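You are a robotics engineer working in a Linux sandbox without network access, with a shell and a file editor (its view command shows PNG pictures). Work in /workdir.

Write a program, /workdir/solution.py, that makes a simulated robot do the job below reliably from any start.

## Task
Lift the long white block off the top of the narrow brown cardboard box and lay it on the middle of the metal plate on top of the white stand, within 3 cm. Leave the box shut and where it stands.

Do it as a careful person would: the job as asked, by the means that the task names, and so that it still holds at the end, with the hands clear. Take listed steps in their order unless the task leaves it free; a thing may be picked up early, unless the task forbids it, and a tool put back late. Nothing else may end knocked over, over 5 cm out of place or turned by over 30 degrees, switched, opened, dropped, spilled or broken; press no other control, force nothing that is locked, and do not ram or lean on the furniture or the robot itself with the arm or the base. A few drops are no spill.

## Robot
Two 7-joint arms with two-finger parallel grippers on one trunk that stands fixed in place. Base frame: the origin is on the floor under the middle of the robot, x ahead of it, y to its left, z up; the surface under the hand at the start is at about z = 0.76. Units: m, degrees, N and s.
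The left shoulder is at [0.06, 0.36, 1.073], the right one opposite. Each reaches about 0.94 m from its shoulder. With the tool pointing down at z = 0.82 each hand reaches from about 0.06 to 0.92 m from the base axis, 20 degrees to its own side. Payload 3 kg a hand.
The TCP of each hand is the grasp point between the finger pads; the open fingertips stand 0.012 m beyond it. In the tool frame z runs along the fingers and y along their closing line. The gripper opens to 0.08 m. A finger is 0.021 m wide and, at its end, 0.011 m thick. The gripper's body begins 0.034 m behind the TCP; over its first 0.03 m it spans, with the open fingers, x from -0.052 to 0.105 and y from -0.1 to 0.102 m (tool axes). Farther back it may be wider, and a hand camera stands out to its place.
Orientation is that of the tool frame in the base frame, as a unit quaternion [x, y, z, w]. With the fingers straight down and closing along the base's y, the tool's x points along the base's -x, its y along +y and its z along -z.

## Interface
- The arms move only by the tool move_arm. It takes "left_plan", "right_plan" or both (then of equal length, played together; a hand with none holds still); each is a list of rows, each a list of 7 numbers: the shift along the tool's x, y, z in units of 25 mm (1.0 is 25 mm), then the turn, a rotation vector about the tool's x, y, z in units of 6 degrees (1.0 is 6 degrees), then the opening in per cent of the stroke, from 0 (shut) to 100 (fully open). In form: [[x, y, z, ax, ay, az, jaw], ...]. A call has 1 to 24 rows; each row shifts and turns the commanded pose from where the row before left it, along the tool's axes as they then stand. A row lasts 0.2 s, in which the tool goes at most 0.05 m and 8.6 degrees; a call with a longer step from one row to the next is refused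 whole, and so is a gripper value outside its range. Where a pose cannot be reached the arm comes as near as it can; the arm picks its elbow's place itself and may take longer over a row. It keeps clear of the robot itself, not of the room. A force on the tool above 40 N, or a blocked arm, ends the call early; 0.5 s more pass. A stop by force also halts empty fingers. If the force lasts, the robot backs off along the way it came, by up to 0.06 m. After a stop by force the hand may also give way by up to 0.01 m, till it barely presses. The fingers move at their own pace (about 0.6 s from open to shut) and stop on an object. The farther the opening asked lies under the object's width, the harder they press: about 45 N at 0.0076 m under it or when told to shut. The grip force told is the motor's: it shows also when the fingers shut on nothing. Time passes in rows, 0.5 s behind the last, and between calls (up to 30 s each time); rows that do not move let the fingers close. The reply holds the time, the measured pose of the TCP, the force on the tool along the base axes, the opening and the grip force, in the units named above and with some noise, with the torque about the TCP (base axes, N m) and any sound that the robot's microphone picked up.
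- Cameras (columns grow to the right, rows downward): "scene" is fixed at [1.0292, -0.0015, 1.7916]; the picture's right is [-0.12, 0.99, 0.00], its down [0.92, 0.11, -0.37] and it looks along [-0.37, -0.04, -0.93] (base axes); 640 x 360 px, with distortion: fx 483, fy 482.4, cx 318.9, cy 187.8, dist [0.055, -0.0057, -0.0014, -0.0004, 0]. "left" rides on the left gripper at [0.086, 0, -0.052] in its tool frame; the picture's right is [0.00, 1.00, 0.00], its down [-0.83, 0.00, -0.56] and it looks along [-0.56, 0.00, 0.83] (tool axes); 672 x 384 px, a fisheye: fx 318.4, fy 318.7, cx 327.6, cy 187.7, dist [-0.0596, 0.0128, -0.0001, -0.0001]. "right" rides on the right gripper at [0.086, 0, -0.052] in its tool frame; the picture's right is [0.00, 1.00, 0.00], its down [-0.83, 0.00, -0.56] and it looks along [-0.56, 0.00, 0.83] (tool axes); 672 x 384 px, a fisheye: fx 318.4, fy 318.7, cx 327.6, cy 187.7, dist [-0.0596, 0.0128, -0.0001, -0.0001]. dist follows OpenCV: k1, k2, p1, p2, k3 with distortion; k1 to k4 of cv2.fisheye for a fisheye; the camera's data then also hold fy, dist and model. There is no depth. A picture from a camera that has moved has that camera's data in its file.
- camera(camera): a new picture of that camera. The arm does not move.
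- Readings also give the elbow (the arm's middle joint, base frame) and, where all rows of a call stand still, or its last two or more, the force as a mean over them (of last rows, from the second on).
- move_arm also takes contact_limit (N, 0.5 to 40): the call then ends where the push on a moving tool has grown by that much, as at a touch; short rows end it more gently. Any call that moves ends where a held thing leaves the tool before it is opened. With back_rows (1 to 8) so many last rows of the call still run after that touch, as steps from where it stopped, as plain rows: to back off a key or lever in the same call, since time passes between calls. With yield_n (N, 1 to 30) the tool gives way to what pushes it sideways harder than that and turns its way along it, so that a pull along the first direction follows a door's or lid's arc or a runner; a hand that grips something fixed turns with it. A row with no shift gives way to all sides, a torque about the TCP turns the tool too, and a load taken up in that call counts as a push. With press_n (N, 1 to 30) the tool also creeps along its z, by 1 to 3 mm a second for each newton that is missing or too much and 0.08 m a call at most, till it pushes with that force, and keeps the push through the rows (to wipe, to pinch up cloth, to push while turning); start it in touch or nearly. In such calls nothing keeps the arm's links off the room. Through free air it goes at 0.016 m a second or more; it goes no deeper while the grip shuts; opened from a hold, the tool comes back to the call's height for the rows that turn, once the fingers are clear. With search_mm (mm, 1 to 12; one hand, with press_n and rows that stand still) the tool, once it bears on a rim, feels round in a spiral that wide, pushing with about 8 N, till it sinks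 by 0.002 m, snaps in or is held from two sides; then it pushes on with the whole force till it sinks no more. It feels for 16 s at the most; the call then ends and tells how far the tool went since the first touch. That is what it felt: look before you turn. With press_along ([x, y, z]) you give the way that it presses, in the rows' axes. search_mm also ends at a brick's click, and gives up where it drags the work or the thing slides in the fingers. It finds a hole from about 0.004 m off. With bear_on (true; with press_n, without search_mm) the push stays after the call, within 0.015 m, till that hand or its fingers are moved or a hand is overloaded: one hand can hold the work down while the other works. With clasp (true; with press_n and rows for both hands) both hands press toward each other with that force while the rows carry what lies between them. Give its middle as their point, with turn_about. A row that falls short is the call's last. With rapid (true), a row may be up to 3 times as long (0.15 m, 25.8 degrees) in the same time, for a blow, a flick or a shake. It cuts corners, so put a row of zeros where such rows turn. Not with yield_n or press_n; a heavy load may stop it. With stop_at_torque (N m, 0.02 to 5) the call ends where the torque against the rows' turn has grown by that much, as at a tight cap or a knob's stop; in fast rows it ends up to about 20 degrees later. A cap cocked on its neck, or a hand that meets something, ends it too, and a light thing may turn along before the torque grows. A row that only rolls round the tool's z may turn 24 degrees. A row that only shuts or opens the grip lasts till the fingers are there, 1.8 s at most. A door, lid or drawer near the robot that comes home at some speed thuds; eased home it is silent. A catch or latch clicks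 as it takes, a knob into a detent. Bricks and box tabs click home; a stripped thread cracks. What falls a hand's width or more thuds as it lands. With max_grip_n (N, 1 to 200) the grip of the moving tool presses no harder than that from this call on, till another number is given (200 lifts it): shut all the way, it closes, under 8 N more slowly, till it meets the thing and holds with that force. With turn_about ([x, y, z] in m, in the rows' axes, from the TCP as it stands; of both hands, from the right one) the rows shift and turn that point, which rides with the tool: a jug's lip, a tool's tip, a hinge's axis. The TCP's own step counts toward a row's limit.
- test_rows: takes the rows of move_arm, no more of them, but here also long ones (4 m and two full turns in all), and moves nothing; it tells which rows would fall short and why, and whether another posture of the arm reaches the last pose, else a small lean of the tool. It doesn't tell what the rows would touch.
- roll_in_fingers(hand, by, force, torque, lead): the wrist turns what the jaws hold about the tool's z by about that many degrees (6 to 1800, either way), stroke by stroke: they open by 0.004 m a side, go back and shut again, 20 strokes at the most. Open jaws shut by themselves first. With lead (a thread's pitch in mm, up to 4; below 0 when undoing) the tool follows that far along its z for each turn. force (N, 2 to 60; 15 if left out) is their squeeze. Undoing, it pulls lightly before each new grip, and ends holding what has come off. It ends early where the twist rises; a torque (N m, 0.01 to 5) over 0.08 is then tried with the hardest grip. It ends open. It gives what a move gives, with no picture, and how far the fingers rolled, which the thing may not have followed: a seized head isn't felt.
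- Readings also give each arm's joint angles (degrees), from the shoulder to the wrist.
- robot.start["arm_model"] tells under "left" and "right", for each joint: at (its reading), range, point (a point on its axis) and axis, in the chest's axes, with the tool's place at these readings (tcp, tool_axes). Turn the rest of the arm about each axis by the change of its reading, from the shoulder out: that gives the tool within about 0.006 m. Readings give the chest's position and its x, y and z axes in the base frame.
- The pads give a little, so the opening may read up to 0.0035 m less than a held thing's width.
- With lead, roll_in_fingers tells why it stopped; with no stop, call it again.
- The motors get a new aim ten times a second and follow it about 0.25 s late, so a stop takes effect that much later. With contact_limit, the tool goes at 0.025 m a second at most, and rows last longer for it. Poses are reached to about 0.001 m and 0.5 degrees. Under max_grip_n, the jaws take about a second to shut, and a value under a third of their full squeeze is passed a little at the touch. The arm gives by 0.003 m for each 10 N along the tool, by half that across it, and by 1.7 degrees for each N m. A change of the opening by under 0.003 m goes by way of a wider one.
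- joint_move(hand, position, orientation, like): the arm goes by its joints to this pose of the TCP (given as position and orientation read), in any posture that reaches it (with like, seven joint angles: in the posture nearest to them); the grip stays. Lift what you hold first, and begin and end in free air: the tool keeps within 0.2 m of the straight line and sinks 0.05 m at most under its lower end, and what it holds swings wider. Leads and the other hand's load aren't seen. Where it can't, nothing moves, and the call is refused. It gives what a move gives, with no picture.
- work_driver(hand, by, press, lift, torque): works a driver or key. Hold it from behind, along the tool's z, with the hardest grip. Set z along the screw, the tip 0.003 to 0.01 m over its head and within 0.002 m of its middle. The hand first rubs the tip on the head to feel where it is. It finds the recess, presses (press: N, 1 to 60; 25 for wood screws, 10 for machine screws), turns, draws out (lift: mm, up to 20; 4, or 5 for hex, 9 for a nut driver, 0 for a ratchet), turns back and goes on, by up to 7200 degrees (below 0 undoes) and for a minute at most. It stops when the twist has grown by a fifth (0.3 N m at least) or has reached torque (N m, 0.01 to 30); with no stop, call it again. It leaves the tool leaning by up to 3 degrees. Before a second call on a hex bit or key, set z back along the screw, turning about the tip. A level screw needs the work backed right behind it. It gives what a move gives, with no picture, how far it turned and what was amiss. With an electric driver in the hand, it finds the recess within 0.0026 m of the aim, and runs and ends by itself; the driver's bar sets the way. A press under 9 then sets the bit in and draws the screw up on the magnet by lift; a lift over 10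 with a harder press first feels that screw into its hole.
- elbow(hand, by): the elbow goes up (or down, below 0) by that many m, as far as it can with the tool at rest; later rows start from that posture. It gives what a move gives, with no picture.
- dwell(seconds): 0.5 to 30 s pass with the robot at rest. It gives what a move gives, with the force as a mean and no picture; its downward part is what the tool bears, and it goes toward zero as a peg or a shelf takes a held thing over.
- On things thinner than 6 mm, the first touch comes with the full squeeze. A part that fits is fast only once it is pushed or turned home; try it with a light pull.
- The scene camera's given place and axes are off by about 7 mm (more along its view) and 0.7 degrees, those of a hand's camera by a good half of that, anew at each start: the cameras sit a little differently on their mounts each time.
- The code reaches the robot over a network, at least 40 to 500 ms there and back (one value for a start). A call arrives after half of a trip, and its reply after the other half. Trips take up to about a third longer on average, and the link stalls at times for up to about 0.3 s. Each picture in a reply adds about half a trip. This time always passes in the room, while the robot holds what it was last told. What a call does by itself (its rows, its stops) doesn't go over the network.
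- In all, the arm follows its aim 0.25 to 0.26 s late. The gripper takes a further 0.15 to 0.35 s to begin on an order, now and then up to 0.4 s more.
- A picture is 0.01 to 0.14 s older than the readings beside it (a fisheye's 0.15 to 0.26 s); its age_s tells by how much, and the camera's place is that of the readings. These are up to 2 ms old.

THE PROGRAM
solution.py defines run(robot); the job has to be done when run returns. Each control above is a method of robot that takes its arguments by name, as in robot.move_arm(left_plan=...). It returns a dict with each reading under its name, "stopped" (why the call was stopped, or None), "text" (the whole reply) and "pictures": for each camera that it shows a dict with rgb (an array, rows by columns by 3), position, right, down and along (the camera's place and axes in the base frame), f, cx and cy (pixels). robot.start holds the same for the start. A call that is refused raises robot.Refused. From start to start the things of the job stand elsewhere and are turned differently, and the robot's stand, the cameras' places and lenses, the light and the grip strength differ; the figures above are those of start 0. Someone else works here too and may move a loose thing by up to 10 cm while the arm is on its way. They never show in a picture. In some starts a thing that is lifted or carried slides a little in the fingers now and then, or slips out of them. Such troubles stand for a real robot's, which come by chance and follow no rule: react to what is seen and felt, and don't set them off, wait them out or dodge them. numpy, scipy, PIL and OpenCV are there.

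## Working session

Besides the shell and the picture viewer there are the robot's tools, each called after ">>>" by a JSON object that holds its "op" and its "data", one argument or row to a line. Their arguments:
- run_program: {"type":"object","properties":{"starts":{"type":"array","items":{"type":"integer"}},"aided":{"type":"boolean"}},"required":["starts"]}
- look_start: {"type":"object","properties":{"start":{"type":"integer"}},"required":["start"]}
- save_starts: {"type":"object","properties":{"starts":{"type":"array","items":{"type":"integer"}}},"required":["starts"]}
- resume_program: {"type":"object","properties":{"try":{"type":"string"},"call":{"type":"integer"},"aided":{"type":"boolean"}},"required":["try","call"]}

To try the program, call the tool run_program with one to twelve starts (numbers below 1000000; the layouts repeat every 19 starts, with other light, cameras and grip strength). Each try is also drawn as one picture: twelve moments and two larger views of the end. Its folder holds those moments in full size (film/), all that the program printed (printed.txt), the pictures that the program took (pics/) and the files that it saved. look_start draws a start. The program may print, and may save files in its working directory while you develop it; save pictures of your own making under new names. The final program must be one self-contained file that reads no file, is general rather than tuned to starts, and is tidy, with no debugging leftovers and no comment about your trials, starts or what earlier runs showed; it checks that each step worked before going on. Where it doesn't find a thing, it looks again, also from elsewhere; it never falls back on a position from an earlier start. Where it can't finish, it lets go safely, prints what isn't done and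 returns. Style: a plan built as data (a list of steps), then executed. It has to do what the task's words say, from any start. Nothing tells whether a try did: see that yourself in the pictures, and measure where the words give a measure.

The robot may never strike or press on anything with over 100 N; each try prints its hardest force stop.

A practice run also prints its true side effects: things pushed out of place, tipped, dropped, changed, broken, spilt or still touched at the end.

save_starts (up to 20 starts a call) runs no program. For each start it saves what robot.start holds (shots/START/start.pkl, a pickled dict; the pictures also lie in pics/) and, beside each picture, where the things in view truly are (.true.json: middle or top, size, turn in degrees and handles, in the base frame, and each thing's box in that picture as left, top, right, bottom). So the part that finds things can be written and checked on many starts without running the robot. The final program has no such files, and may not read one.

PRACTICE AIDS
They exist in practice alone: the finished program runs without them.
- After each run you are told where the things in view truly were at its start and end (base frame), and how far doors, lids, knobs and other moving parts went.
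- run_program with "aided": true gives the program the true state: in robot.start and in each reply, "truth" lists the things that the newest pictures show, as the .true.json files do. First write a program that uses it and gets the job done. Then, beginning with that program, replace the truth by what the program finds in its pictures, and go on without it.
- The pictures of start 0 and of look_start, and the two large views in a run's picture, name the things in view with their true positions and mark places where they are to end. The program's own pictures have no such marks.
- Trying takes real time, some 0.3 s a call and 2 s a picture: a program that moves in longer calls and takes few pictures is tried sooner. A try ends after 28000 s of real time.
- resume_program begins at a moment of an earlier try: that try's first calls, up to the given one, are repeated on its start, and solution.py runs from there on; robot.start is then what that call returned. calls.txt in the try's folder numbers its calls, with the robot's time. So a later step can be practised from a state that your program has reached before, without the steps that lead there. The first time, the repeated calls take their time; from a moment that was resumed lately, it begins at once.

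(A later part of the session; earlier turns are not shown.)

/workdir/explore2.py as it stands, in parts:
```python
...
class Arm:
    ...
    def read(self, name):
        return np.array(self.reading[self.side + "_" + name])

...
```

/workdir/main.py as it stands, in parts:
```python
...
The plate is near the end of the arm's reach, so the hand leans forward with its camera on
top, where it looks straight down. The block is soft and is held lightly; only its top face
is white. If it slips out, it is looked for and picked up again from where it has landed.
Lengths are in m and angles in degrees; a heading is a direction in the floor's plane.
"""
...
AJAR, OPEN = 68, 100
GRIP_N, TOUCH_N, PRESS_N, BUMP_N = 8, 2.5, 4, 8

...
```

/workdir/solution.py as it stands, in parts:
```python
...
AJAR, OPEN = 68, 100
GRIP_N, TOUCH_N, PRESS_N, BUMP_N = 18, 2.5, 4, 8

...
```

```bash
cd /workdir && sed -n 460,830p main.py
```

```text
        """A picture from straight over the point with the TCP at z; None if out of reach."""
        if not self.ready:
            self.get_ready(self.arm)
        heading = self.arm.outward(point)
        target = at_height(point, z) - 0.05 * axes_of(heading)[0]
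        if not self.arm.can_reach([target], heading):
            return None
        self.travel(target, heading)
        return self.arm.look()

    def views(self, spots, first_time):
        """Pictures from the fixed camera and from over the spots, then from all over the table."""
        if first_time:
            yield from map(View, self.robot.start["pictures"].values())
        yield self.arm.look("scene")
        table = [(np.array([x, y, 0.0]), TABLE_Z + 0.38) for x in (0.62, 0.82) for y in (0, -0.22, 0.22)]
        for point, z in spots + table:
            view = self.view_of(point, z)
            if view:
                yield view
                yield self.arm.look("scene")

    def beside_plate(self):
        """Spots from which the plate doesn't glare."""
        u, v = axes_of(self.arm.outward(self.plate.middle))
        return [(self.plate.middle - 0.04 * u + side * 0.13 * v, self.plate_z() + 0.13)
                for side in (self.arm.sign, -self.arm.sign)]

    def may_be(self, block, near, within):
        """Whether that can be the block: it is near the point or, as yet untouched, on the box."""
        if any(apart(block.middle, place) < 0.03 for place in self.mistaken):
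            return False
        if not self.grip and raised(block) and block.score >= 3:
            return True
        return near is not None and apart(block.middle, near) < within and apart(block.middle, self.origin) < STRAY

    def white_block(self, view, near, within):
        """The likeliest white bar, leaving out the stand's own white edges."""
        stand, bars = self.stand(), []
        for bar in white_bars(view):
            ray = bar.middle - view.place
            at_top = view.place + ray * (stand.middle[2] - view.place[2]) / ray[2]
            on_stand = over(stand, np.array([bar.middle, at_top]), margin=0.005).any()
            if self.may_be(bar, near, within) and not on_stand:
                bars.append(bar)
        return max(bars, key=lambda bar: bar.score, default=None)

    def block_on_plate(self, view):
        if apart(view.place, self.plate.middle) > 0.2:
            return None
        front = self.plate.middle - 0.04 * axes_of(self.plate.heading)[0]
        block = block_on(view, [front], 0.09, 0.001, fill=colourless)
        return block if block.score > 0.55 else None

    def overturned_block(self, view, near, within):
        """The block with a dark face up: it is darker than the box, but lighter than the
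        table and the board."""
        block = block_on(view, [self.origin - THICKNESS * UP], 0.12, 0.002, fill=dark_grey)
        if block.score > 0.7:
            return block
        table = at_height(view.place, TABLE_Z + (self.z_error or 0.0))
        block = block_on(view, [table, table + BOARD_THICKNESS * UP], 0.2, 0.002, fill=dark_grey, faint=True)
        return block if block.score > 0.29 and self.may_be(block, near, within) else None

    def block_in(self, view, near, within):
        block = self.white_block(view, near, within)
        if not block and self.grip and view.fisheye:
            block = self.block_on_plate(view) or self.overturned_block(view, near, within)
        return block

    def measure_lid(self):
        for z in (TABLE_Z + 0.36, TABLE_Z + 0.43):
            view = self.view_of(self.origin, z)
            lid = view and rectangle_in(view, self.origin - THICKNESS * UP, LID_SIZE, 0.12, 0.002)
            if lid and lid.score > 0.3:
                return lid
        raise Setback("the box isn't seen")

    def choose_grip(self):
        """As near the block's middle as the reach to the plate and the things about it allow."""
        arm, block = self.arm, self.block
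        outward = arm.outward(block.middle)
        headings = [h for h in block.heading % 180 + 180 * np.arange(-3, 3) if -70 < (h - outward) * arm.sign < 290]
        headings.sort(key=lambda h: abs(wrapped(h - outward)) + 0.2 * abs(h - arm.heading))
        least = float(np.clip(apart(arm.shoulder, self.plate.middle) - REACH, 0, 0.045))
        for heading in headings:
            for back in np.linspace(least, 0.046, 5):
                point = block.middle - back * axes_of(heading)[0]
                if (self.lowest_z(point, heading) < point[2]
                        and arm.can_reach([at_height(point, self.safe_z()), point], heading)):
                    return Grip(point, heading)
        raise OutOfReach("the hand can't get at the block where it lies")

    def choose_tow(self, goal):
        """Where and at what lean the shut fingertips can press on the block's half that is
        nearer to the goal."""
        arm, block = self.arm, self.block
        along = axes_of(block.heading)[0]
        along *= np.sign(along @ (goal - block.middle))
        for out, ahead, lean in product((0.002, 0.007), (0.02, 0.033, 0.046), TOW_LEANS):
            point = block.middle + ahead * along - out * axes_of(arm.heading)[0] + (TIP_DROP - 0.003) * UP
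            path = [at_height(point, self.safe_z()), point, at_height(goal, point[2])]
            if self.lowest_z(point, arm.heading, lean) < point[2] and arm.can_reach(path, arm.heading, lean):
                return point, lean
        raise Setback("not even the fingertips can get at the block")

    def tow_block(self):
        """Draws the block along under the fingertips, to beside the near end of the box. The
        hand of that side does it, facing the box's wall."""
        lid, carrier = self.lid, self.arm
        u, v = axes_of(lid.heading)
        side = 1 if (self.block.middle - lid.middle) @ v > 0 else -1
        goal = lid.middle - (LID_SIZE[0] / 2 + 0.05) * u + side * (LID_SIZE[1] / 2 + 0.055) * v
        arm = next(arm for arm in self.arms if arm.sign == side)
        self.get_ready(arm, lid.heading + 270 * side)
        point, lean = self.choose_tow(goal)
        z = point[2] - (self.z_error or 0.0)
        arm.set_jaws(0)
        self.travel(at_height(point, z + 0.03), arm.heading, lean)
        if not arm.feel_down(z - 0.02, PRESS_N):
            raise Setback("the fingertips did not land on the block")
        arm.go(at_height(goal, arm.position[2]), lean=lean, step=0.01, contact_limit=BUMP_N)
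        arm.rise(self.safe_z())
        arm.set_jaws(AJAR)
        self.get_ready(carrier)
        self.block = self.block._replace(middle=at_height(goal + 0.03 * u, self.block.middle[2]))

    def set_down(self, z):
        """Lowers the block till it rests, with the TCP at about z, and lets go of it."""
        arm = self.arm
        for force in (TOUCH_N, 1.6 * TOUCH_N, 2.4 * TOUCH_N):
            touched = arm.feel_down(z - 0.025, force)
            if not arm.holds():
                raise Setback("the block slipped out")
            if not touched:
                raise Setback("there is nothing under the block")
            if arm.position[2] < z + 0.005:
                break
        arm.set_jaws(AJAR)
        if arm.opening < 0.04:
            raise Setback("the fingers did not open")
        arm.go(arm.position + 0.04 * UP, step=0.02)

    def empty_hand(self):
        """Lays a block that is still held back where it was taken from."""
        arm = self.arm
        if arm.jaw == 0:
            arm.note(self.robot.dwell(seconds=0.5))
        if arm.holds():
            z = max(arm.position[2], self.grip.point[2] + 0.01)
            arm.go(at_height(self.grip.point, z), heading=self.grip.heading, step=0.025)
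            self.set_down(self.grip.point[2])
        if arm.jaw == 0:
            arm.set_jaws(AJAR)

    # The steps.

    def find_plate(self):
        for view in self.views([], first_time=self.plate is None):
            plate = plate_in(view)
            if plate:
                self.plate = plate
                return
        raise Setback("the plate isn't seen")

    def choose_arm(self):
        self.get_ready(min(self.arms, key=lambda arm: apart(arm.shoulder, self.plate.middle)))

    def measure_plate(self):
        self.empty_hand()
        outward = axes_of(self.arm.outward(self.plate.middle))[0]
        for back, height in ((0.015, 0.14), (0.06, 0.12), (0.04, 0.19)):
            view = self.view_of(self.plate.middle - back * outward, self.plate_z() + height)
            plate = view and plate_in(view)
            if plate:
                self.plate = plate
                return
        raise Setback("the plate isn't seen from near by")

    def find_block(self):
        self.empty_hand()
        spots = []
        if self.block:
            last = self.arm.position if self.grip else self.block.middle
            spots = [(last, self.safe_z() + 0.08), *self.beside_plate(), (self.origin, self.safe_z() + 0.08)]
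        for view in self.views(spots, first_time=self.block is None):
            block = self.block_in(view, self.origin, STRAY)
            if block:
                self.block = block
                if self.origin is None:
                    self.origin = block.middle
                return
        self.mistaken = []
        raise Setback("the block isn't seen")

    def measure_block(self):
        """Looks at the block from high over it; the box is measured if it may be in the way."""
        if self.on_plate():
            return
        for z in (self.safe_z() + 0.01, self.safe_z() + 0.09):
            view = self.view_of(self.block.middle, z)
            block = view and self.block_in(view, self.block.middle, within=0.15)
            if block:
                self.block = block
                if not raised(block):
                    self.lid = self.measure_lid()
                elif not self.on_plate():
                    self.origin = block.middle
                return
        self.mistaken.append(self.block.middle)
        raise Setback("the block isn't where it seemed to be")

    def free_block(self):
        """A block that has landed too near the box or the stand is first drawn clear."""
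        try:
            self.choose_grip()
        except OutOfReach:
            if raised(self.block):
                raise
            self.tow_block()
            self.measure_block()

    def hover_over_block(self):
        """Looks once more from just over the block, and follows it if it has been moved."""
        arm = self.arm
        arm.jaw = AJAR
        for _ in range(3):
            before, heading = self.block, self.choose_grip().heading
            hover = before.middle - 0.028 * axes_of(heading)[0] + 0.055 * UP
            hover[2] = max(hover[2], self.lowest_z(hover, heading))
            self.travel(hover, heading)
            block = self.block_in(arm.look(), before.middle, within=0.12)
            if not block and self.grip:  # an overturned block may not show from so near
                return
            if not block or abs(block.middle[2] - before.middle[2]) > 0.022:
                break
            self.block = block
            if apart(before.middle, block.middle) < 0.012:
                return
        raise Setback("the block isn't there any more")

    def reach_block(self):
        """Sinks, with a finger on each side of the block, till the fingertips touch."""
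        arm, grip = self.arm, self.choose_grip()
        arm.go(at_height(grip.point, arm.position[2]), heading=grip.heading)
        top = self.block.middle[2] - (self.z_error or 0.0)
        if not arm.feel_down(top - 0.032):
            raise Setback("the fingers found nothing for the block to lie on")
        if arm.position[2] > top + (0.022 if self.z_error is None else 0.009):
            raise Setback("the hand met something over the block")
        touch = arm.position[2]
        arm.go(at_height(grip.point, touch + 0.0015))
        self.grip = Grip(arm.position, grip.heading)

    def grip_block(self):
        arm = self.arm
        arm.set_jaws(0)
        if not arm.holds():
            arm.set_jaws(AJAR)
            raise Setback("the fingers shut on no block")
        if self.z_error is None:
            self.z_error = self.block.middle[2] - (self.grip.point[2] - 0.0015 - TIP_DROP + THICKNESS)

    def lift_block(self):
        """Lifts the block over the plate's level and sees how it sits in the fingers."""
        arm, block = self.arm, self.block
        arm.go(at_height(arm.position, self.plate_z() + TIP_DROP + 0.032), step=0.02)
        if not arm.holds():
            raise Setback("the block slipped out")
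        flat = block.size[1] > (WIDTH + THICKNESS) / 2
        planned = block.middle - self.grip.point
        root = arm.position + 0.022 * axes_of(arm.heading)[0] + planned[2] * UP
        end = held_end(arm.look(), root, arm.heading, WIDTH if flat else THICKNESS)
        self.held, self.sag = np.array(axes_of(arm.heading)) @ planned, 0.0
        if end is not None:
            self.held = np.array([np.hypot(0.022 + end[0], end[2]) - LENGTH / 2, end[1]])
            self.sag = abs(end[2])
        beyond_reach = apart(arm.shoulder, self.plate.middle) - self.held[0] - REACH
        if (self.sag > 0.014 or beyond_reach > 0.012) and self.regrips < 2:
            self.regrips += 1
            raise Setback("the block has shifted in the fingers")

    def carry_block(self):
        arm = self.arm
        heading = arm.outward(self.plate.middle)
        u, v = axes_of(heading)
        back = max(self.held[0], apart(arm.shoulder, self.plate.middle) - REACH - 0.004)
        aim = self.plate.middle - back * u - self.held[1] * v
        if self.sag > 0.008:
            arm.go(arm.position + self.sag * UP, step=0.02)
        arm.go(at_height(aim, arm.position[2]), heading=heading, step=0.025)
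        if not arm.holds():
            raise Setback("the block slipped out")

    def lay_block(self):
        self.set_down(self.plate_z() + TIP_DROP + 0.0015)

    def check_block(self):
        """Measures how far the block lies from the middle of the plate, which may have been moved."""
        self.arm.jaw = OPEN
        for point, z in self.beside_plate() + [(self.plate.middle, self.plate_z() + 0.12)]:
            view = self.view_of(point, z)
            if not view:
                continue
            plate = plate_in(view)
            if plate and apart(plate.middle, self.plate.middle) > 0.01:
                self.plate = plate._replace(middle=at_height(plate.middle, self.plate.middle[2]))
            block = self.block_on_plate(view)
            if block:
                self.block = block
                miss = apart(block.middle, self.plate.middle)
                if miss > (GOOD_ENOUGH if self.regrips < 4 else ALLOWED):
                    self.regrips += 1
                    raise Setback(f"the block lies {miss * 100:.1f} cm off the plate's middle")
                print(f"The block lies {miss * 100:.1f} cm from the plate's middle.")
                return
        raise Setback("the block isn't seen on the plate")

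    def withdraw(self):
        if self.ready:
            self.get_ready(self.arm)

    def give_up(self):
        for action in (self.empty_hand, self.withdraw):
            try:
                action()
            except (Setback, self.robot.Refused) as why:
                print(f"While clearing the hand: {why}.")


# Each step names the one to go back to if it fails.
PLAN = [
    Step("find the plate", Job.find_plate, again="find the plate"),
    Step("choose an arm", Job.choose_arm, again="choose an arm"),
    Step("measure the plate", Job.measure_plate, again="find the plate"),
    Step("find the block", Job.find_block, again="find the block"),
    Step("measure the block", Job.measure_block, again="find the block"),
    Step("make room to grip it", Job.free_block, again="choose an arm"),
    Step("get over the block", Job.hover_over_block, again="find the block"),
    Step("reach the block", Job.reach_block, again="find the block"),
    Step("grip the block", Job.grip_block, again="find the block"),
    Step("lift the block", Job.lift_block, again="find the block"),
    Step("carry the block", Job.carry_block, again="find the block"),
    Step("lay the block on the plate", Job.lay_block, again="measure the plate"),
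    Step("check where it lies", Job.check_block, again="find the block"),
    Step("withdraw", Job.withdraw, again="withdraw"),
]


def run(robot):
    job, names = Job(robot), [step.name for step in PLAN]
    at = setbacks = 0
    while at < len(PLAN):
        step = PLAN[at]
        try:
            step.action(job)
            at += 1
        except (Setback, robot.Refused) as why:
            print(f"Could not {step.name}: {why}.")
            setbacks += 1
            if setbacks > MAX_SETBACKS:
                job.give_up()
                print("Not done: " + ", ".join(names[at:]) + ".")
                return
            at = names.index(step.again)
    print("Done.")
```

```bash
cd /workdir && python3 - <<'E'
s=open('main.py').read()
s=s.replace("GRIP_N, TOUCH_N, PRESS_N, BUMP_N = 8, 2.5, 4, 8","GRIP_N, TOUCH_N, PRESS_N, BUMP_N = 18, 2.5, 4, 8")
old="""top, where it looks straight down. The block is soft and is held lightly; only its top face
is white. If it slips out, it is looked for and picked up again from where it has landed.
"""
new="""top, where it looks straight down. The block is soft, so the squeeze is limited; only its top
face is white. If it slips out, it is looked for and picked up again from where it has landed.
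"""
assert old in s
s=s.replace(old,new)
open('main.py','w').write(s)
E
cp main.py solution.py && diff final_v2.py solution.py; grep -n -i -E "_log|inject|truth|open\(" solution.py; python3 -m py_compile solution.py && md5sum solution.py
```

```text
4,5c4,5
< top, where it looks straight down. The block is soft and is held lightly; only its top face
< is white. If it slips out, it is looked for and picked up again from where it has landed.
---
> top, where it looks straight down. The block is soft, so the squeeze is limited; only its top
> face is white. If it slips out, it is looked for and picked up again from where it has landed.
34c34
< GRIP_N, TOUCH_N, PRESS_N, BUMP_N = 8, 2.5, 4, 8
---
> GRIP_N, TOUCH_N, PRESS_N, BUMP_N = 18, 2.5, 4, 8
c105abcb52c1ec224eb30ea4d5532d82  solution.py
```

>>> {"op": "run_program", "data": {
  "starts": [2000,2001,2002,2003,2004,2005,2006,2007,2008,2009],
  "aided": false
}}

```text
start 2000: the program ran to its end; ended at 57 s after 31 calls; force stops 0; side effects: none; picture: runs/026_start2000/film.png
truly, at the start (base frame, m): white block middle [0.674, 0.002, 0.883]; mounting plate top [0.9, -0.19, 0.928], turned -90.0 degrees; cardboard box lid middle [0.661, 0.005, 0.874], turned to -0.0 degrees (shut 0.0, open 150.0); yellow sticky flag middle [0.599, -0.219, 0.779], turned 178.0 degrees; black board middle [0.634, -0.227, 0.768], turned -92.0 degrees; yellow sticky flag middle [0.535, -0.202, 0.777], turned 85.0 degrees; yellow sticky flag middle [0.574, -0.468, 0.76], turned 138.0 degrees; cardboard box middle [0.657, 0.005, 0.816], turned -93.0 degrees; small screwdriver middle [0.613, -0.544, 0.767], turned -53.0 degrees; usb lead middle [0.666, 0.154, 0.764]; white stand middle [0.958, -0.195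, 0.844], turned -90.0 degrees; driver bit middle [0.679, -0.549, 0.763], turned -88.0 degrees; control box middle [0.88, -0.198, 0.798], turned -90.0 degrees; sticky note pad middle [0.66, -0.589, 0.769], turned -70.0 degrees; data lead middle [0.767, 0.092, 0.766]; yellow jar lid middle [0.761, -0.644, 0.844], turned -90.0 degrees
truly, at the end (base frame, m): white block middle [0.895, -0.189, 0.936]; mounting plate top [0.9, -0.19, 0.928], turned -90.0 degrees; yellow sticky flag middle [0.599, -0.219, 0.779], turned 178.0 degrees; yellow sticky flag middle [0.535, -0.202, 0.777], turned 85.0 degrees; cardboard box lid middle [0.661, 0.005, 0.874], turned to -0.0 degrees (shut 0.0, open 150.0); black board middle [0.634, -0.227, 0.768], turned -92.0 degrees; control box power switch middle [0.802, -0.237, 0.796], turned to 9.0 degrees (shut -9.0, open 9.0); clear button middle [0.802, -0.212, 0.796], slid to -0.0 (shut 0.0, open 0.002); home button middle [0.802, -0.19, 0.797], slid to -0.0 (shut 0.0, open 0.002); cardboard box middle [0.657, 0.005, 0.816], turned -93.0 degrees; self test button middle [0.802, -0.166, 0.798], slid to -0.0 (shut 0.0, open 0.002)
truly, parts that move: cardboard box lid turns from 0 (shut) to 150 (open) degrees: -0 at the start, -0 to -0 on the way, -0 at the end; self test button slides from 0 (shut) to 2 (open) mm: -0 at the start, -0 to -0 on the way, -0 at the end; clear button slides from 0 (shut) to 2 (open) mm: -0 at the start, -0 to -0 on the way, -0 at the end; control box power switch turns from -9 (shut) to 9 (open) degrees: 9 at the start, 9 to 9 on the way, 9 at the end; home button slides from 0 (shut) to 2 (open) mm: -0 at the start, -0 to -0 on the way, -0 at the end
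The block lies 0.2 cm from the plate's middle.
Done.

start 2001: the program ran to its end; ended at 48 s after 31 calls; force stops 0; side effects: none; picture: runs/026_start2001/film.png
truly, at the start (base frame, m): white block middle [0.657, 0.023, 0.883]; mounting plate top [0.9, -0.19, 0.928], turned -90.0 degrees; cardboard box lid middle [0.661, 0.005, 0.874], turned to -0.0 degrees (shut 0.0, open 150.0); yellow sticky flag middle [0.599, -0.219, 0.779], turned 178.0 degrees; yellow sticky flag middle [0.535, -0.202, 0.777], turned 85.0 degrees; black board middle [0.634, -0.226, 0.768], turned -92.0 degrees; cardboard box middle [0.657, 0.005, 0.816], turned -93.0 degrees; flat usb plug middle [0.516, 0.306, 0.764], turned -5.0 degrees; usb lead middle [0.666, 0.154, 0.764]; yellow sticky flag middle [0.574, -0.468, 0.76], turned 138.0 degrees; data plug middle [0.612, 0.306, 0.764], turned 30.0 degrees; small screwdriver middle [0.613, -0.544, 0.767], turned -53.0 degrees; jog button middle [0.68, 0.42, 0.803], slid to -0.0 (shut 0.0, open 0.003)
truly, at the end (base frame, m): white block middle [0.897, -0.188, 0.936]; mounting plate top [0.9, -0.19, 0.928], turned -90.0 degrees; yellow sticky flag middle [0.599, -0.219, 0.779], turned 178.0 degrees; yellow sticky flag middle [0.535, -0.202, 0.777], turned 85.0 degrees; cardboard box lid middle [0.661, 0.005, 0.874], turned to -0.0 degrees (shut 0.0, open 150.0); black board middle [0.634, -0.226, 0.768], turned -92.0 degrees; control box power switch middle [0.802, -0.236, 0.796], turned to 9.0 degrees (shut -9.0, open 9.0); clear button middle [0.802, -0.212, 0.796], slid to -0.0 (shut 0.0, open 0.002); home button middle [0.802, -0.19, 0.797], slid to -0.0 (shut 0.0, open 0.002); cardboard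 box middle [0.657, 0.005, 0.816], turned -93.0 degrees; self test button middle [0.802, -0.166, 0.798], slid to -0.0 (shut 0.0, open 0.002)
truly, parts that move: cardboard box lid turns from 0 (shut) to 150 (open) degrees: -0 at the start, -0 to -0 on the way, -0 at the end; jog button slides from 0 (shut) to 3 (open) mm: -0 at the start, -0 to -0 on the way, -0 at the end; self test button slides from 0 (shut) to 2 (open) mm: -0 at the start, -0 to -0 on the way, -0 at the end; home button slides from 0 (shut) to 2 (open) mm: -0 at the start, -0 to -0 on the way, -0 at the end; clear button slides from 0 (shut) to 2 (open) mm: -0 at the start, -0 to -0 on the way, -0 at the end; control box power switch turns from -9 (shut) to 9 (open) degrees: 9 at the start, 9 to 9 on the way, 9 at the end
The block lies 0.1 cm from the plate's middle.
Done.

start 2002: the program ran to its end; ended at 47 s after 31 calls; force stops 0; side effects: none; picture: runs/026_start2002/film.png
truly, at the start (base frame, m): white block middle [0.707, 0.034, 0.883]; mounting plate top [0.9, -0.14, 0.928], turned -90.0 degrees; cardboard box lid middle [0.661, 0.055, 0.874], turned to -0.0 degrees (shut 0.0, open 150.0); yellow sticky flag middle [0.599, -0.169, 0.779], turned 178.0 degrees; yellow sticky flag middle [0.574, -0.418, 0.76], turned 138.0 degrees; yellow sticky flag middle [0.535, -0.152, 0.777], turned 85.0 degrees; black board middle [0.634, -0.176, 0.768], turned -92.0 degrees; small screwdriver middle [0.613, -0.494, 0.767], turned -53.0 degrees; cardboard box middle [0.657, 0.055, 0.816], turned -93.0 degrees; driver bit middle [0.679, -0.498, 0.763], turned -88.0 degrees; sticky note pad middle [0.66, -0.539, 0.769], turned -70.0 degrees; yellow jar lid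 middle [0.761, -0.594, 0.844], turned -90.0 degrees
truly, at the end (base frame, m): white block middle [0.897, -0.138, 0.936]; mounting plate top [0.9, -0.14, 0.928], turned -90.0 degrees; yellow sticky flag middle [0.599, -0.169, 0.779], turned 178.0 degrees; yellow sticky flag middle [0.535, -0.152, 0.777], turned 85.0 degrees; black board middle [0.634, -0.176, 0.768], turned -92.0 degrees; cardboard box lid middle [0.661, 0.055, 0.874], turned to -0.0 degrees (shut 0.0, open 150.0); yellow sticky flag middle [0.574, -0.418, 0.76], turned 138.0 degrees; control box power switch middle [0.802, -0.186, 0.796], turned to 9.0 degrees (shut -9.0, open 9.0); clear button middle [0.802, -0.162, 0.796], slid to -0.0 (shut 0.0, open 0.002); home button middle [0.802, -0.14, 0.797], slid to -0.0 (shut 0.0, open 0.002); self test button middle [0.802, -0.116, 0.798], slid to -0.0 (shut 0.0, open 0.002)
truly, parts that move: cardboard box lid turns from 0 (shut) to 150 (open) degrees: -0 at the start, -0 to -0 on the way, -0 at the end; control box power switch turns from -9 (shut) to 9 (open) degrees: 9 at the start, 9 to 9 on the way, 9 at the end; self test button slides from 0 (shut) to 2 (open) mm: -0 at the start, -0 to -0 on the way, -0 at the end; home button slides from 0 (shut) to 2 (open) mm: -0 at the start, -0 to -0 on the way, -0 at the end; clear button slides from 0 (shut) to 2 (open) mm: -0 at the start, -0 to -0 on the way, -0 at the end
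The block lies 0.4 cm from the plate's middle.
Done.

start 2003: the program ran to its end; ended at 51 s after 31 calls; force stops 0; side effects: none; picture: runs/026_start2003/film.png
truly, at the start (base frame, m): white block middle [0.676, 0.085, 0.883]; mounting plate top [0.9, -0.09, 0.928], turned -90.0 degrees; cardboard box lid middle [0.661, 0.105, 0.874], turned to -0.0 degrees (shut 0.0, open 150.0); yellow sticky flag middle [0.599, -0.119, 0.779], turned 178.0 degrees; black board middle [0.634, -0.127, 0.768], turned -92.0 degrees; cardboard box middle [0.657, 0.105, 0.816], turned -93.0 degrees; yellow sticky flag middle [0.535, -0.102, 0.777], turned 85.0 degrees; yellow sticky flag middle [0.574, -0.368, 0.76], turned 138.0 degrees; small screwdriver middle [0.613, -0.444, 0.767], turned -53.0 degrees; usb lead middle [0.666, 0.254, 0.764]; driver bit middle [0.679, -0.449, 0.763], turned -88.0 degrees; yellow jar lid middle [0.761, -0.544, 0.844], turned -90.0 degrees; flat usb plug middle [0.516, 0.406, 0.764], turned -5.0 degrees; white stand middle [0.958, -0.095, 0.844], turned -90.0 degrees; data plug middle [0.612, 0.405, 0.764], turned 30.0 degrees; sticky note pad middle [0.66, -0.489, 0.769], turned -70.0 degrees
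truly, at the end (base frame, m): white block middle [0.895, -0.091, 0.936]; mounting plate top [0.9, -0.09, 0.928], turned -90.0 degrees; yellow sticky flag middle [0.599, -0.119, 0.779], turned 178.0 degrees; yellow sticky flag middle [0.535, -0.102, 0.777], turned 85.0 degrees; black board middle [0.634, -0.127, 0.768], turned -92.0 degrees; yellow sticky flag middle [0.574, -0.368, 0.76], turned 138.0 degrees; small screwdriver middle [0.613, -0.444, 0.767], turned -53.0 degrees; control box power switch middle [0.802, -0.137, 0.796], turned to 9.0 degrees (shut -9.0, open 9.0); clear button middle [0.802, -0.112, 0.796], slid to -0.0 (shut 0.0, open 0.002); flat usb plug middle [0.516, 0.406, 0.764], turned -5.0 degrees
truly, parts that move: cardboard box lid turns from 0 (shut) to 150 (open) degrees: -0 at the start, -0 to -0 on the way, -0 at the end; self test button slides from 0 (shut) to 2 (open) mm: -0 at the start, -0 to -0 on the way, -0 at the end; clear button slides from 0 (shut) to 2 (open) mm: -0 at the start, -0 to -0 on the way, -0 at the end; control box power switch turns from -9 (shut) to 9 (open) degrees: 9 at the start, 9 to 9 on the way, 9 at the end; home button slides from 0 (shut) to 2 (open) mm: -0 at the start, -0 to -0 on the way, -0 at the end
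The block lies 0.1 cm from the plate's middle.
Done.

start 2004: the program ran to its end; ended at 51 s after 31 calls; force stops 0; side effects: none; picture: runs/026_start2004/film.png
truly, at the start (base frame, m): white block middle [0.679, 0.002, 0.883]; mounting plate top [0.9, -0.19, 0.928], turned -90.0 degrees; cardboard box lid middle [0.661, 0.005, 0.874], turned to -0.0 degrees (shut 0.0, open 150.0); cardboard box middle [0.657, 0.005, 0.816], turned -93.0 degrees; usb lead middle [0.666, 0.154, 0.764]; data lead middle [0.767, 0.093, 0.766]; data plug middle [0.612, 0.306, 0.764], turned 30.0 degrees; flat usb plug middle [0.516, 0.306, 0.764], turned -5.0 degrees; red stop knob middle [0.742, 0.42, 0.819], slid to 0.0 (shut 0.0, open 0.007); jog button middle [0.68, 0.42, 0.803], slid to -0.0 (shut 0.0, open 0.003); pendant lead middle [0.915, 0.119, 0.766]; jog pendant middle [0.71, 0.42, 0.78], turned -90.0 degrees; square usb plug middle [0.924, 0.128, 0.766], turned -114.0 degrees; yellow sticky flag middle [0.535, -0.202, 0.777], turned 85.0 degrees; supply lead middle [0.918, 0.049, 0.767]
truly, at the end (base frame, m): white block middle [0.895, -0.19, 0.936]; mounting plate top [0.9, -0.19, 0.928], turned -90.0 degrees; yellow sticky flag middle [0.599, -0.219, 0.779], turned 178.0 degrees; yellow sticky flag middle [0.535, -0.202, 0.777], turned 85.0 degrees; cardboard box lid middle [0.661, 0.005, 0.874], turned to -0.0 degrees (shut 0.0, open 150.0); black board middle [0.634, -0.226, 0.768], turned -92.0 degrees; control box power switch middle [0.802, -0.236, 0.796], turned to 9.0 degrees (shut -9.0, open 9.0); clear button middle [0.802, -0.212, 0.796], slid to -0.0 (shut 0.0, open 0.002); home button middle [0.802, -0.19,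 0.797], slid to -0.0 (shut 0.0, open 0.002); cardboard box middle [0.657, 0.005, 0.816], turned -93.0 degrees; self test button middle [0.802, -0.166, 0.798], slid to -0.0 (shut 0.0, open 0.002)
truly, parts that move: cardboard box lid turns from 0 (shut) to 150 (open) degrees: -0 at the start, -0 to -0 on the way, -0 at the end; red stop knob slides from 0 (shut) to 7 (open) mm: 0 at the start, 0 to 0 on the way, 0 at the end; jog button slides from 0 (shut) to 3 (open) mm: -0 at the start, -0 to -0 on the way, -0 at the end; control box power switch turns from -9 (shut) to 9 (open) degrees: 9 at the start, 9 to 9 on the way, 9 at the end; home button slides from 0 (shut) to 2 (open) mm: -0 at the start, -0 to -0 on the way, -0 at the end; clear button slides from 0 (shut) to 2 (open) mm: -0 at the start, -0 to -0 on the way, -0 at the end; self test button slides from 0 (shut) to 2 (open) mm: -0 at the start, -0 to -0 on the way, -0 at the end
The block lies 0.0 cm from the plate's middle.
Done.

start 2005: the program ran to its end; ended at 117 s after 81 calls; force stops 0; side effects: none; picture: runs/026_start2005/film.png
truly, at the start (base frame, m): white block middle [0.671, -0.014, 0.883]; mounting plate top [0.9, -0.19, 0.928], turned -90.0 degrees; cardboard box lid middle [0.661, 0.005, 0.874], turned to -0.0 degrees (shut 0.0, open 150.0); yellow sticky flag middle [0.535, -0.202, 0.777], turned 85.0 degrees; yellow sticky flag middle [0.599, -0.219, 0.779], turned 178.0 degrees; cardboard box middle [0.657, 0.005, 0.816], turned -93.0 degrees; black board middle [0.634, -0.226, 0.768], turned -92.0 degrees
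truly, at the end (base frame, m): white block middle [0.896, -0.191, 0.936]; mounting plate top [0.9, -0.19, 0.928], turned -90.0 degrees; yellow sticky flag middle [0.599, -0.219, 0.779], turned 178.0 degrees; yellow sticky flag middle [0.535, -0.202, 0.777], turned 85.0 degrees; cardboard box lid middle [0.661, 0.005, 0.874], turned to -0.0 degrees (shut 0.0, open 150.0); black board middle [0.634, -0.226, 0.768], turned -92.0 degrees; control box power switch middle [0.802, -0.236, 0.796], turned to 9.0 degrees (shut -9.0, open 9.0); clear button middle [0.802, -0.212, 0.796], slid to -0.0 (shut 0.0, open 0.002); home button middle [0.802, -0.19, 0.797], slid to -0.0 (shut 0.0, open 0.002); cardboard box middle [0.657, 0.005, 0.816], turned -93.0 degrees; self test button middle [0.802, -0.166, 0.798], slid to -0.0 (shut 0.0, open 0.002)
truly, parts that move: cardboard box lid turns from 0 (shut) to 150 (open) degrees: -0 at the start, -0 to -0 on the way, -0 at the end; home button slides from 0 (shut) to 2 (open) mm: -0 at the start, -0 to -0 on the way, -0 at the end; clear button slides from 0 (shut) to 2 (open) mm: -0 at the start, -0 to -0 on the way, -0 at the end; control box power switch turns from -9 (shut) to 9 (open) degrees: 9 at the start, 9 to 9 on the way, 9 at the end; self test button slides from 0 (shut) to 2 (open) mm: -0 at the start, -0 to -0 on the way, -0 at the end
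Could not carry the block: stopped in row 1 (right hand): the held thing left the tool; the commanded pose is now the measured one.
Could not check where it lies: the block lies 4.1 cm off the plate's middle.
The block lies 0.2 cm from the plate's middle.
Done.

start 2006: the program ran to its end; ended at 48 s after 31 calls; force stops 0; side effects: none; picture: runs/026_start2006/film.png
truly, at the start (base frame, m): white block middle [0.634, 0.188, 0.883]; mounting plate top [0.9, 0.01, 0.928], turned -90.0 degrees; cardboard box lid middle [0.661, 0.205, 0.874], turned to -0.0 degrees (shut 0.0, open 150.0); yellow sticky flag middle [0.574, -0.268, 0.76], turned 138.0 degrees; small screwdriver middle [0.613, -0.344, 0.767], turned -53.0 degrees; yellow jar lid middle [0.761, -0.444, 0.844], turned -90.0 degrees; cardboard box middle [0.657, 0.205, 0.816], turned -93.0 degrees; yellow sticky flag middle [0.599, -0.019, 0.779], turned 178.0 degrees; driver bit middle [0.679, -0.348, 0.763], turned -88.0 degrees; black board middle [0.634, -0.026, 0.768], turned -92.0 degrees; sticky note pad middle [0.66, -0.389, 0.769], turned -70.0 degrees; yellow sticky flag middle [0.535, -0.002, 0.777], turned 85.0 degrees; yellow pencil middle [0.714, -0.376, 0.764], turned -92.0 degrees
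truly, at the end (base frame, m): white block middle [0.897, 0.01, 0.936]; mounting plate top [0.9, 0.01, 0.928], turned -90.0 degrees; cardboard box lid middle [0.661, 0.205, 0.874], turned to -0.0 degrees (shut 0.0, open 150.0); cardboard box middle [0.657, 0.205, 0.816], turned -93.0 degrees; usb lead middle [0.666, 0.354, 0.764]; eraser middle [0.5, -0.47, 0.766], turned -110.0 degrees; data lead middle [0.767, 0.293, 0.766]; yellow sticky flag middle [0.535, -0.002, 0.777], turned 85.0 degrees
truly, parts that move: cardboard box lid turns from 0 (shut) to 150 (open) degrees: -0 at the start, -0 to -0 on the way, -0 at the end; self test button slides from 0 (shut) to 2 (open) mm: -0 at the start, -0 to -0 on the way, -0 at the end; home button slides from 0 (shut) to 2 (open) mm: -0 at the start, -0 to -0 on the way, -0 at the end; clear button slides from 0 (shut) to 2 (open) mm: -0 at the start, -0 to -0 on the way, -0 at the end; control box power switch turns from -9 (shut) to 9 (open) degrees: 9 at the start, 9 to 9 on the way, 9 at the end
The block lies 0.1 cm from the plate's middle.
Done.

start 2007: the program ran to its end; ended at 52 s after 31 calls; force stops 0; side effects: none; picture: runs/026_start2007/film.png
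truly, at the start (base frame, m): white block middle [0.612, 0.011, 0.883]; mounting plate top [0.9, -0.19, 0.928], turned -90.0 degrees; cardboard box lid middle [0.661, 0.005, 0.874], turned to -0.0 degrees (shut 0.0, open 150.0); cardboard box middle [0.657, 0.005, 0.816], turned -93.0 degrees; usb lead middle [0.666, 0.154, 0.764]; yellow sticky flag middle [0.535, -0.202, 0.777], turned 85.0 degrees; data lead middle [0.767, 0.092, 0.766]; yellow sticky flag middle [0.599, -0.219, 0.779], turned 178.0 degrees; black board middle [0.634, -0.227, 0.768], turned -92.0 degrees; data plug middle [0.612, 0.305, 0.764], turned 30.0 degrees; red stop knob middle [0.742, 0.42, 0.819], slid to 0.0 (shut 0.0, open 0.007); flat usb plug middle [0.516, 0.306, 0.764], turned -5.0 degrees; jog button middle [0.68, 0.42, 0.803], slid to -0.0 (shut 0.0, open 0.003); pendant lead middle [0.915, 0.119, 0.766]; square usb plug middle [0.924, 0.128, 0.766], turned -114.0 degrees; supply lead middle [0.918, 0.049, 0.767]
truly, at the end (base frame, m): white block middle [0.898, -0.19, 0.936]; mounting plate top [0.9, -0.19, 0.928], turned -90.0 degrees; yellow sticky flag middle [0.599, -0.219, 0.779], turned 178.0 degrees; yellow sticky flag middle [0.535, -0.202, 0.777], turned 85.0 degrees; cardboard box lid middle [0.661, 0.005, 0.874], turned to -0.0 degrees (shut 0.0, open 150.0); black board middle [0.634, -0.227, 0.768], turned -92.0 degrees; control box power switch middle [0.802, -0.237, 0.796], turned to 9.0 degrees (shut -9.0, open 9.0); clear button middle [0.802, -0.212, 0.796], slid to -0.0 (shut 0.0, open 0.002); home button middle [0.802, -0.19, 0.797], slid to -0.0 (shut 0.0, open 0.002); cardboard box middle [0.657, 0.005, 0.816], turned -93.0 degrees; self test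 button middle [0.802, -0.166, 0.798], slid to -0.0 (shut 0.0, open 0.002)
truly, parts that move: cardboard box lid turns from 0 (shut) to 150 (open) degrees: -0 at the start, -0 to -0 on the way, -0 at the end; red stop knob slides from 0 (shut) to 7 (open) mm: 0 at the start, 0 to 0 on the way, 0 at the end; jog button slides from 0 (shut) to 3 (open) mm: -0 at the start, -0 to -0 on the way, -0 at the end; self test button slides from 0 (shut) to 2 (open) mm: -0 at the start, -0 to -0 on the way, -0 at the end; home button slides from 0 (shut) to 2 (open) mm: -0 at the start, -0 to -0 on the way, -0 at the end; clear button slides from 0 (shut) to 2 (open) mm: -0 at the start, -0 to -0 on the way, -0 at the end; control box power switch turns from -9 (shut) to 9 (open) degrees: 9 at the start, 9 to 9 on the way, 9 at the end
The block lies 0.5 cm from the plate's middle.
Done.

start 2008: the program ran to its end; ended at 60 s after 31 calls; force stops 0; side effects: none; picture: runs/026_start2008/film.png
truly, at the start (base frame, m): white block middle [0.649, 0.174, 0.883]; mounting plate top [0.9, -0.04, 0.928], turned -90.0 degrees; cardboard box lid middle [0.661, 0.155, 0.874], turned to -0.0 degrees (shut 0.0, open 150.0); cardboard box middle [0.657, 0.155, 0.816], turned -93.0 degrees; usb lead middle [0.666, 0.304, 0.764]; data plug middle [0.612, 0.455, 0.764], turned 30.0 degrees; flat usb plug middle [0.516, 0.456, 0.764], turned -5.0 degrees; data lead middle [0.767, 0.242, 0.766]; yellow sticky flag middle [0.599, -0.069, 0.779], turned 178.0 degrees; yellow sticky flag middle [0.535, -0.052, 0.777], turned 85.0 degrees; black board middle [0.634, -0.077, 0.768], turned -92.0 degrees; jog button middle [0.68, 0.57, 0.803], slid to -0.0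 (shut 0.0, open 0.003); red stop knob middle [0.742, 0.57, 0.819], slid to 0.0 (shut 0.0, open 0.007)
truly, at the end (base frame, m): white block middle [0.895, -0.039, 0.936]; mounting plate top [0.9, -0.04, 0.928], turned -90.0 degrees; yellow sticky flag middle [0.574, -0.318, 0.76], turned 138.0 degrees; yellow sticky flag middle [0.599, -0.069, 0.779], turned 178.0 degrees; small screwdriver middle [0.613, -0.394, 0.767], turned -53.0 degrees; yellow sticky flag middle [0.535, -0.052, 0.777], turned 85.0 degrees; black board middle [0.634, -0.077, 0.768], turned -92.0 degrees; driver bit middle [0.679, -0.399, 0.763], turned -88.0 degrees; yellow jar lid middle [0.761, -0.494, 0.844], turned -90.0 degrees; sticky note pad middle [0.66, -0.439, 0.769], turned -70.0 degrees; flat usb plug middle [0.516, 0.456, 0.764], turned -5.0 degrees
truly, parts that move: cardboard box lid turns from 0 (shut) to 150 (open) degrees: -0 at the start, -0 to -0 on the way, -0 at the end; jog button slides from 0 (shut) to 3 (open) mm: -0 at the start, -0 to -0 on the way, -0 at the end; red stop knob slides from 0 (shut) to 7 (open) mm: 0 at the start, 0 to 0 on the way, 0 at the end; self test button slides from 0 (shut) to 2 (open) mm: -0 at the start, -0 to -0 on the way, -0 at the end; home button slides from 0 (shut) to 2 (open) mm: -0 at the start, -0 to -0 on the way, -0 at the end; clear button slides from 0 (shut) to 2 (open) mm: -0 at the start, -0 to -0 on the way, -0 at the end; control box power switch turns from -9 (shut) to 9 (open) degrees: 9 at the start, 9 to 9 on the way, 9 at the end
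The block lies 0.2 cm from the plate's middle.
Done.

start 2009: the program ran to its end; ended at 54 s after 31 calls; force stops 0; side effects: none; picture: runs/026_start2009/film.png
truly, at the start (base frame, m): white block middle [0.662, 0.08, 0.883]; mounting plate top [0.95, -0.14, 0.928], turned -90.0 degrees; cardboard box lid middle [0.711, 0.055, 0.874], turned to -0.0 degrees (shut 0.0, open 150.0); yellow sticky flag middle [0.585, -0.152, 0.777], turned 85.0 degrees; yellow sticky flag middle [0.649, -0.169, 0.779], turned 178.0 degrees; cardboard box middle [0.707, 0.055, 0.816], turned -93.0 degrees; flat usb plug middle [0.566, 0.356, 0.764], turned -5.0 degrees; black board middle [0.684, -0.176, 0.768], turned -92.0 degrees; usb lead middle [0.716, 0.204, 0.764]; yellow sticky flag middle [0.624, -0.418, 0.76], turned 138.0 degrees; data plug middle [0.662, 0.356, 0.764], turned 30.0 degrees; small screwdriver middle [0.663, -0.494, 0.767], turned -53.0 degrees
truly, at the end (base frame, m): white block middle [0.947, -0.138, 0.936]; mounting plate top [0.95, -0.14, 0.928], turned -90.0 degrees; yellow sticky flag middle [0.585, -0.152, 0.777], turned 85.0 degrees; yellow sticky flag middle [0.649, -0.169, 0.779], turned 178.0 degrees; black board middle [0.684, -0.176, 0.768], turned -92.0 degrees; cardboard box lid middle [0.711, 0.055, 0.874], turned to -0.0 degrees (shut 0.0, open 150.0); yellow sticky flag middle [0.624, -0.418, 0.76], turned 138.0 degrees
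truly, parts that move: cardboard box lid turns from 0 (shut) to 150 (open) degrees: -0 at the start, -0 to -0 on the way, -0 at the end; self test button slides from 0 (shut) to 2 (open) mm: -0 at the start, -0 to -0 on the way, -0 at the end; home button slides from 0 (shut) to 2 (open) mm: -0 at the start, -0 to -0 on the way, -0 at the end; clear button slides from 0 (shut) to 2 (open) mm: -0 at the start, -0 to -0 on the way, -0 at the end; control box power switch turns from -9 (shut) to 9 (open) degrees: 9 at the start, 9 to 9 on the way, 9 at the end
The block lies 0.2 cm from the plate's middle.
Done.
```

View /workdir/runs/026_start2005/film.png

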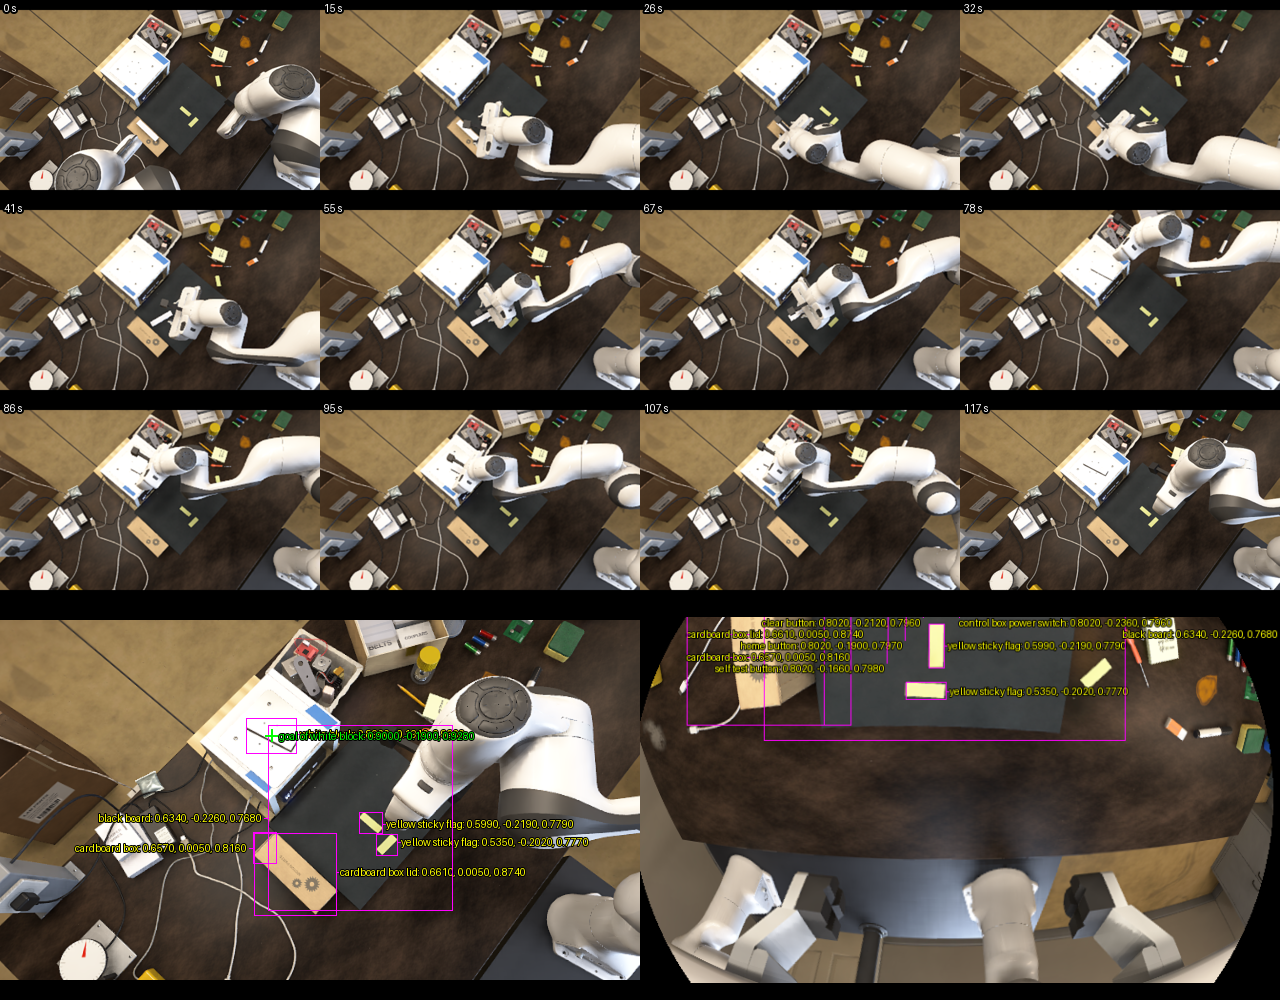

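```bash
cd /workdir && cut -c1-170 runs/026_start2005/calls.txt; ls runs/026_start2005/pics | grep png
```

```text
1 2.7 s move_arm
2 8.3 s move_arm
3 9.4 s move_arm
4 9.6 s test_rows
5 12.0 s move_arm
6 12.2 s camera
7 12.7 s test_rows
8 15.0 s move_arm
9 15.2 s camera
10 15.4 s test_rows
11 15.6 s test_rows
12 17.5 s move_arm
13 20.5 s move_arm
14 20.7 s camera
15 21.0 s test_rows
16 21.9 s move_arm
17 26.0 s move_arm
18 26.9 s move_arm
19 29.2 s move_arm
20 31.4 s move_arm
21 31.6 s camera
22 32.6 s move_arm
23 33.8 s dwell
24 35.2 s move_arm
25 35.4 s camera
26 35.7 s test_rows
27 36.6 s move_arm
28 38.5 s move_arm
29 38.7 s camera
30 39.0 s test_rows
31 40.3 s move_arm
32 40.5 s camera
33 40.8 s test_rows
34 42.3 s move_arm
35 42.5 s camera
36 43.5 s test_rows
37 43.6 s test_rows
38 48.3 s move_arm
39 55.0 s move_arm
40 55.2 s camera
41 55.5 s test_rows
42 56.3 s move_arm
43 60.9 s move_arm
44 61.7 s move_arm
45 63.8 s move_arm
46 66.5 s move_arm
47 66.6 s camera
48 69.4 s move_arm
49 72.0 s move_arm
50 73.3 s move_arm
51 74.6 s move_arm
52 74.8 s test_rows
53 76.1 s move_arm
54 77.6 s move_arm
55 77.8 s camera
56 80.5 s camera
57 80.8 s test_rows
58 81.9 s move_arm
59 82.1 s camera
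60 84.6 s test_rows
61 84.8 s test_rows
62 86.2 s move_arm
63 87.2 s move_arm
64 87.3 s camera
65 90.1 s test_rows
66 91.0 s move_arm
67 95.2 s move_arm
68 96.0 s move_arm
69 98.5 s move_arm
70 99.6 s move_arm
71 99.7 s camera
72 101.0 s move_arm
73 103.6 s move_arm
74 105.0 s move_arm
75 106.3 s move_arm
76 106.5 s test_rows
77 107.9 s move_arm
78 110.1 s move_arm
79 110.3 s camera
80 115.4 s move_arm
81 117.0 s move_arm
000_left.png
000_right.png
000_scene.png
007_right.png
011_right.png
017_right.png
026_right.png
030_scene.png
034_right.png
037_right.png
041_right.png
048_right.png
057_right.png
067_right.png
068_scene.png
071_right.png
077_right.png
085_right.png
095_right.png
```

```bash
cd /workdir && python3 - <<'E'
from PIL import Image, ImageDraw
names=['026_right','034_right','041_right','048_right','057_right','067_right','077_right','085_right','095_right']
W,H=560,320
M=Image.new('RGB',(3*W,3*H))
for i,n in enumerate(names):
    im=Image.open(f'runs/026_start2005/pics/{n}.png').convert('RGB').resize((W,H))
    ImageDraw.Draw(im).text((5,5),n,fill=(255,255,0))
    M.paste(im,(i%3*W,i//3*H))
M.save('m2005.png')
E
```

```text
(no output)
```

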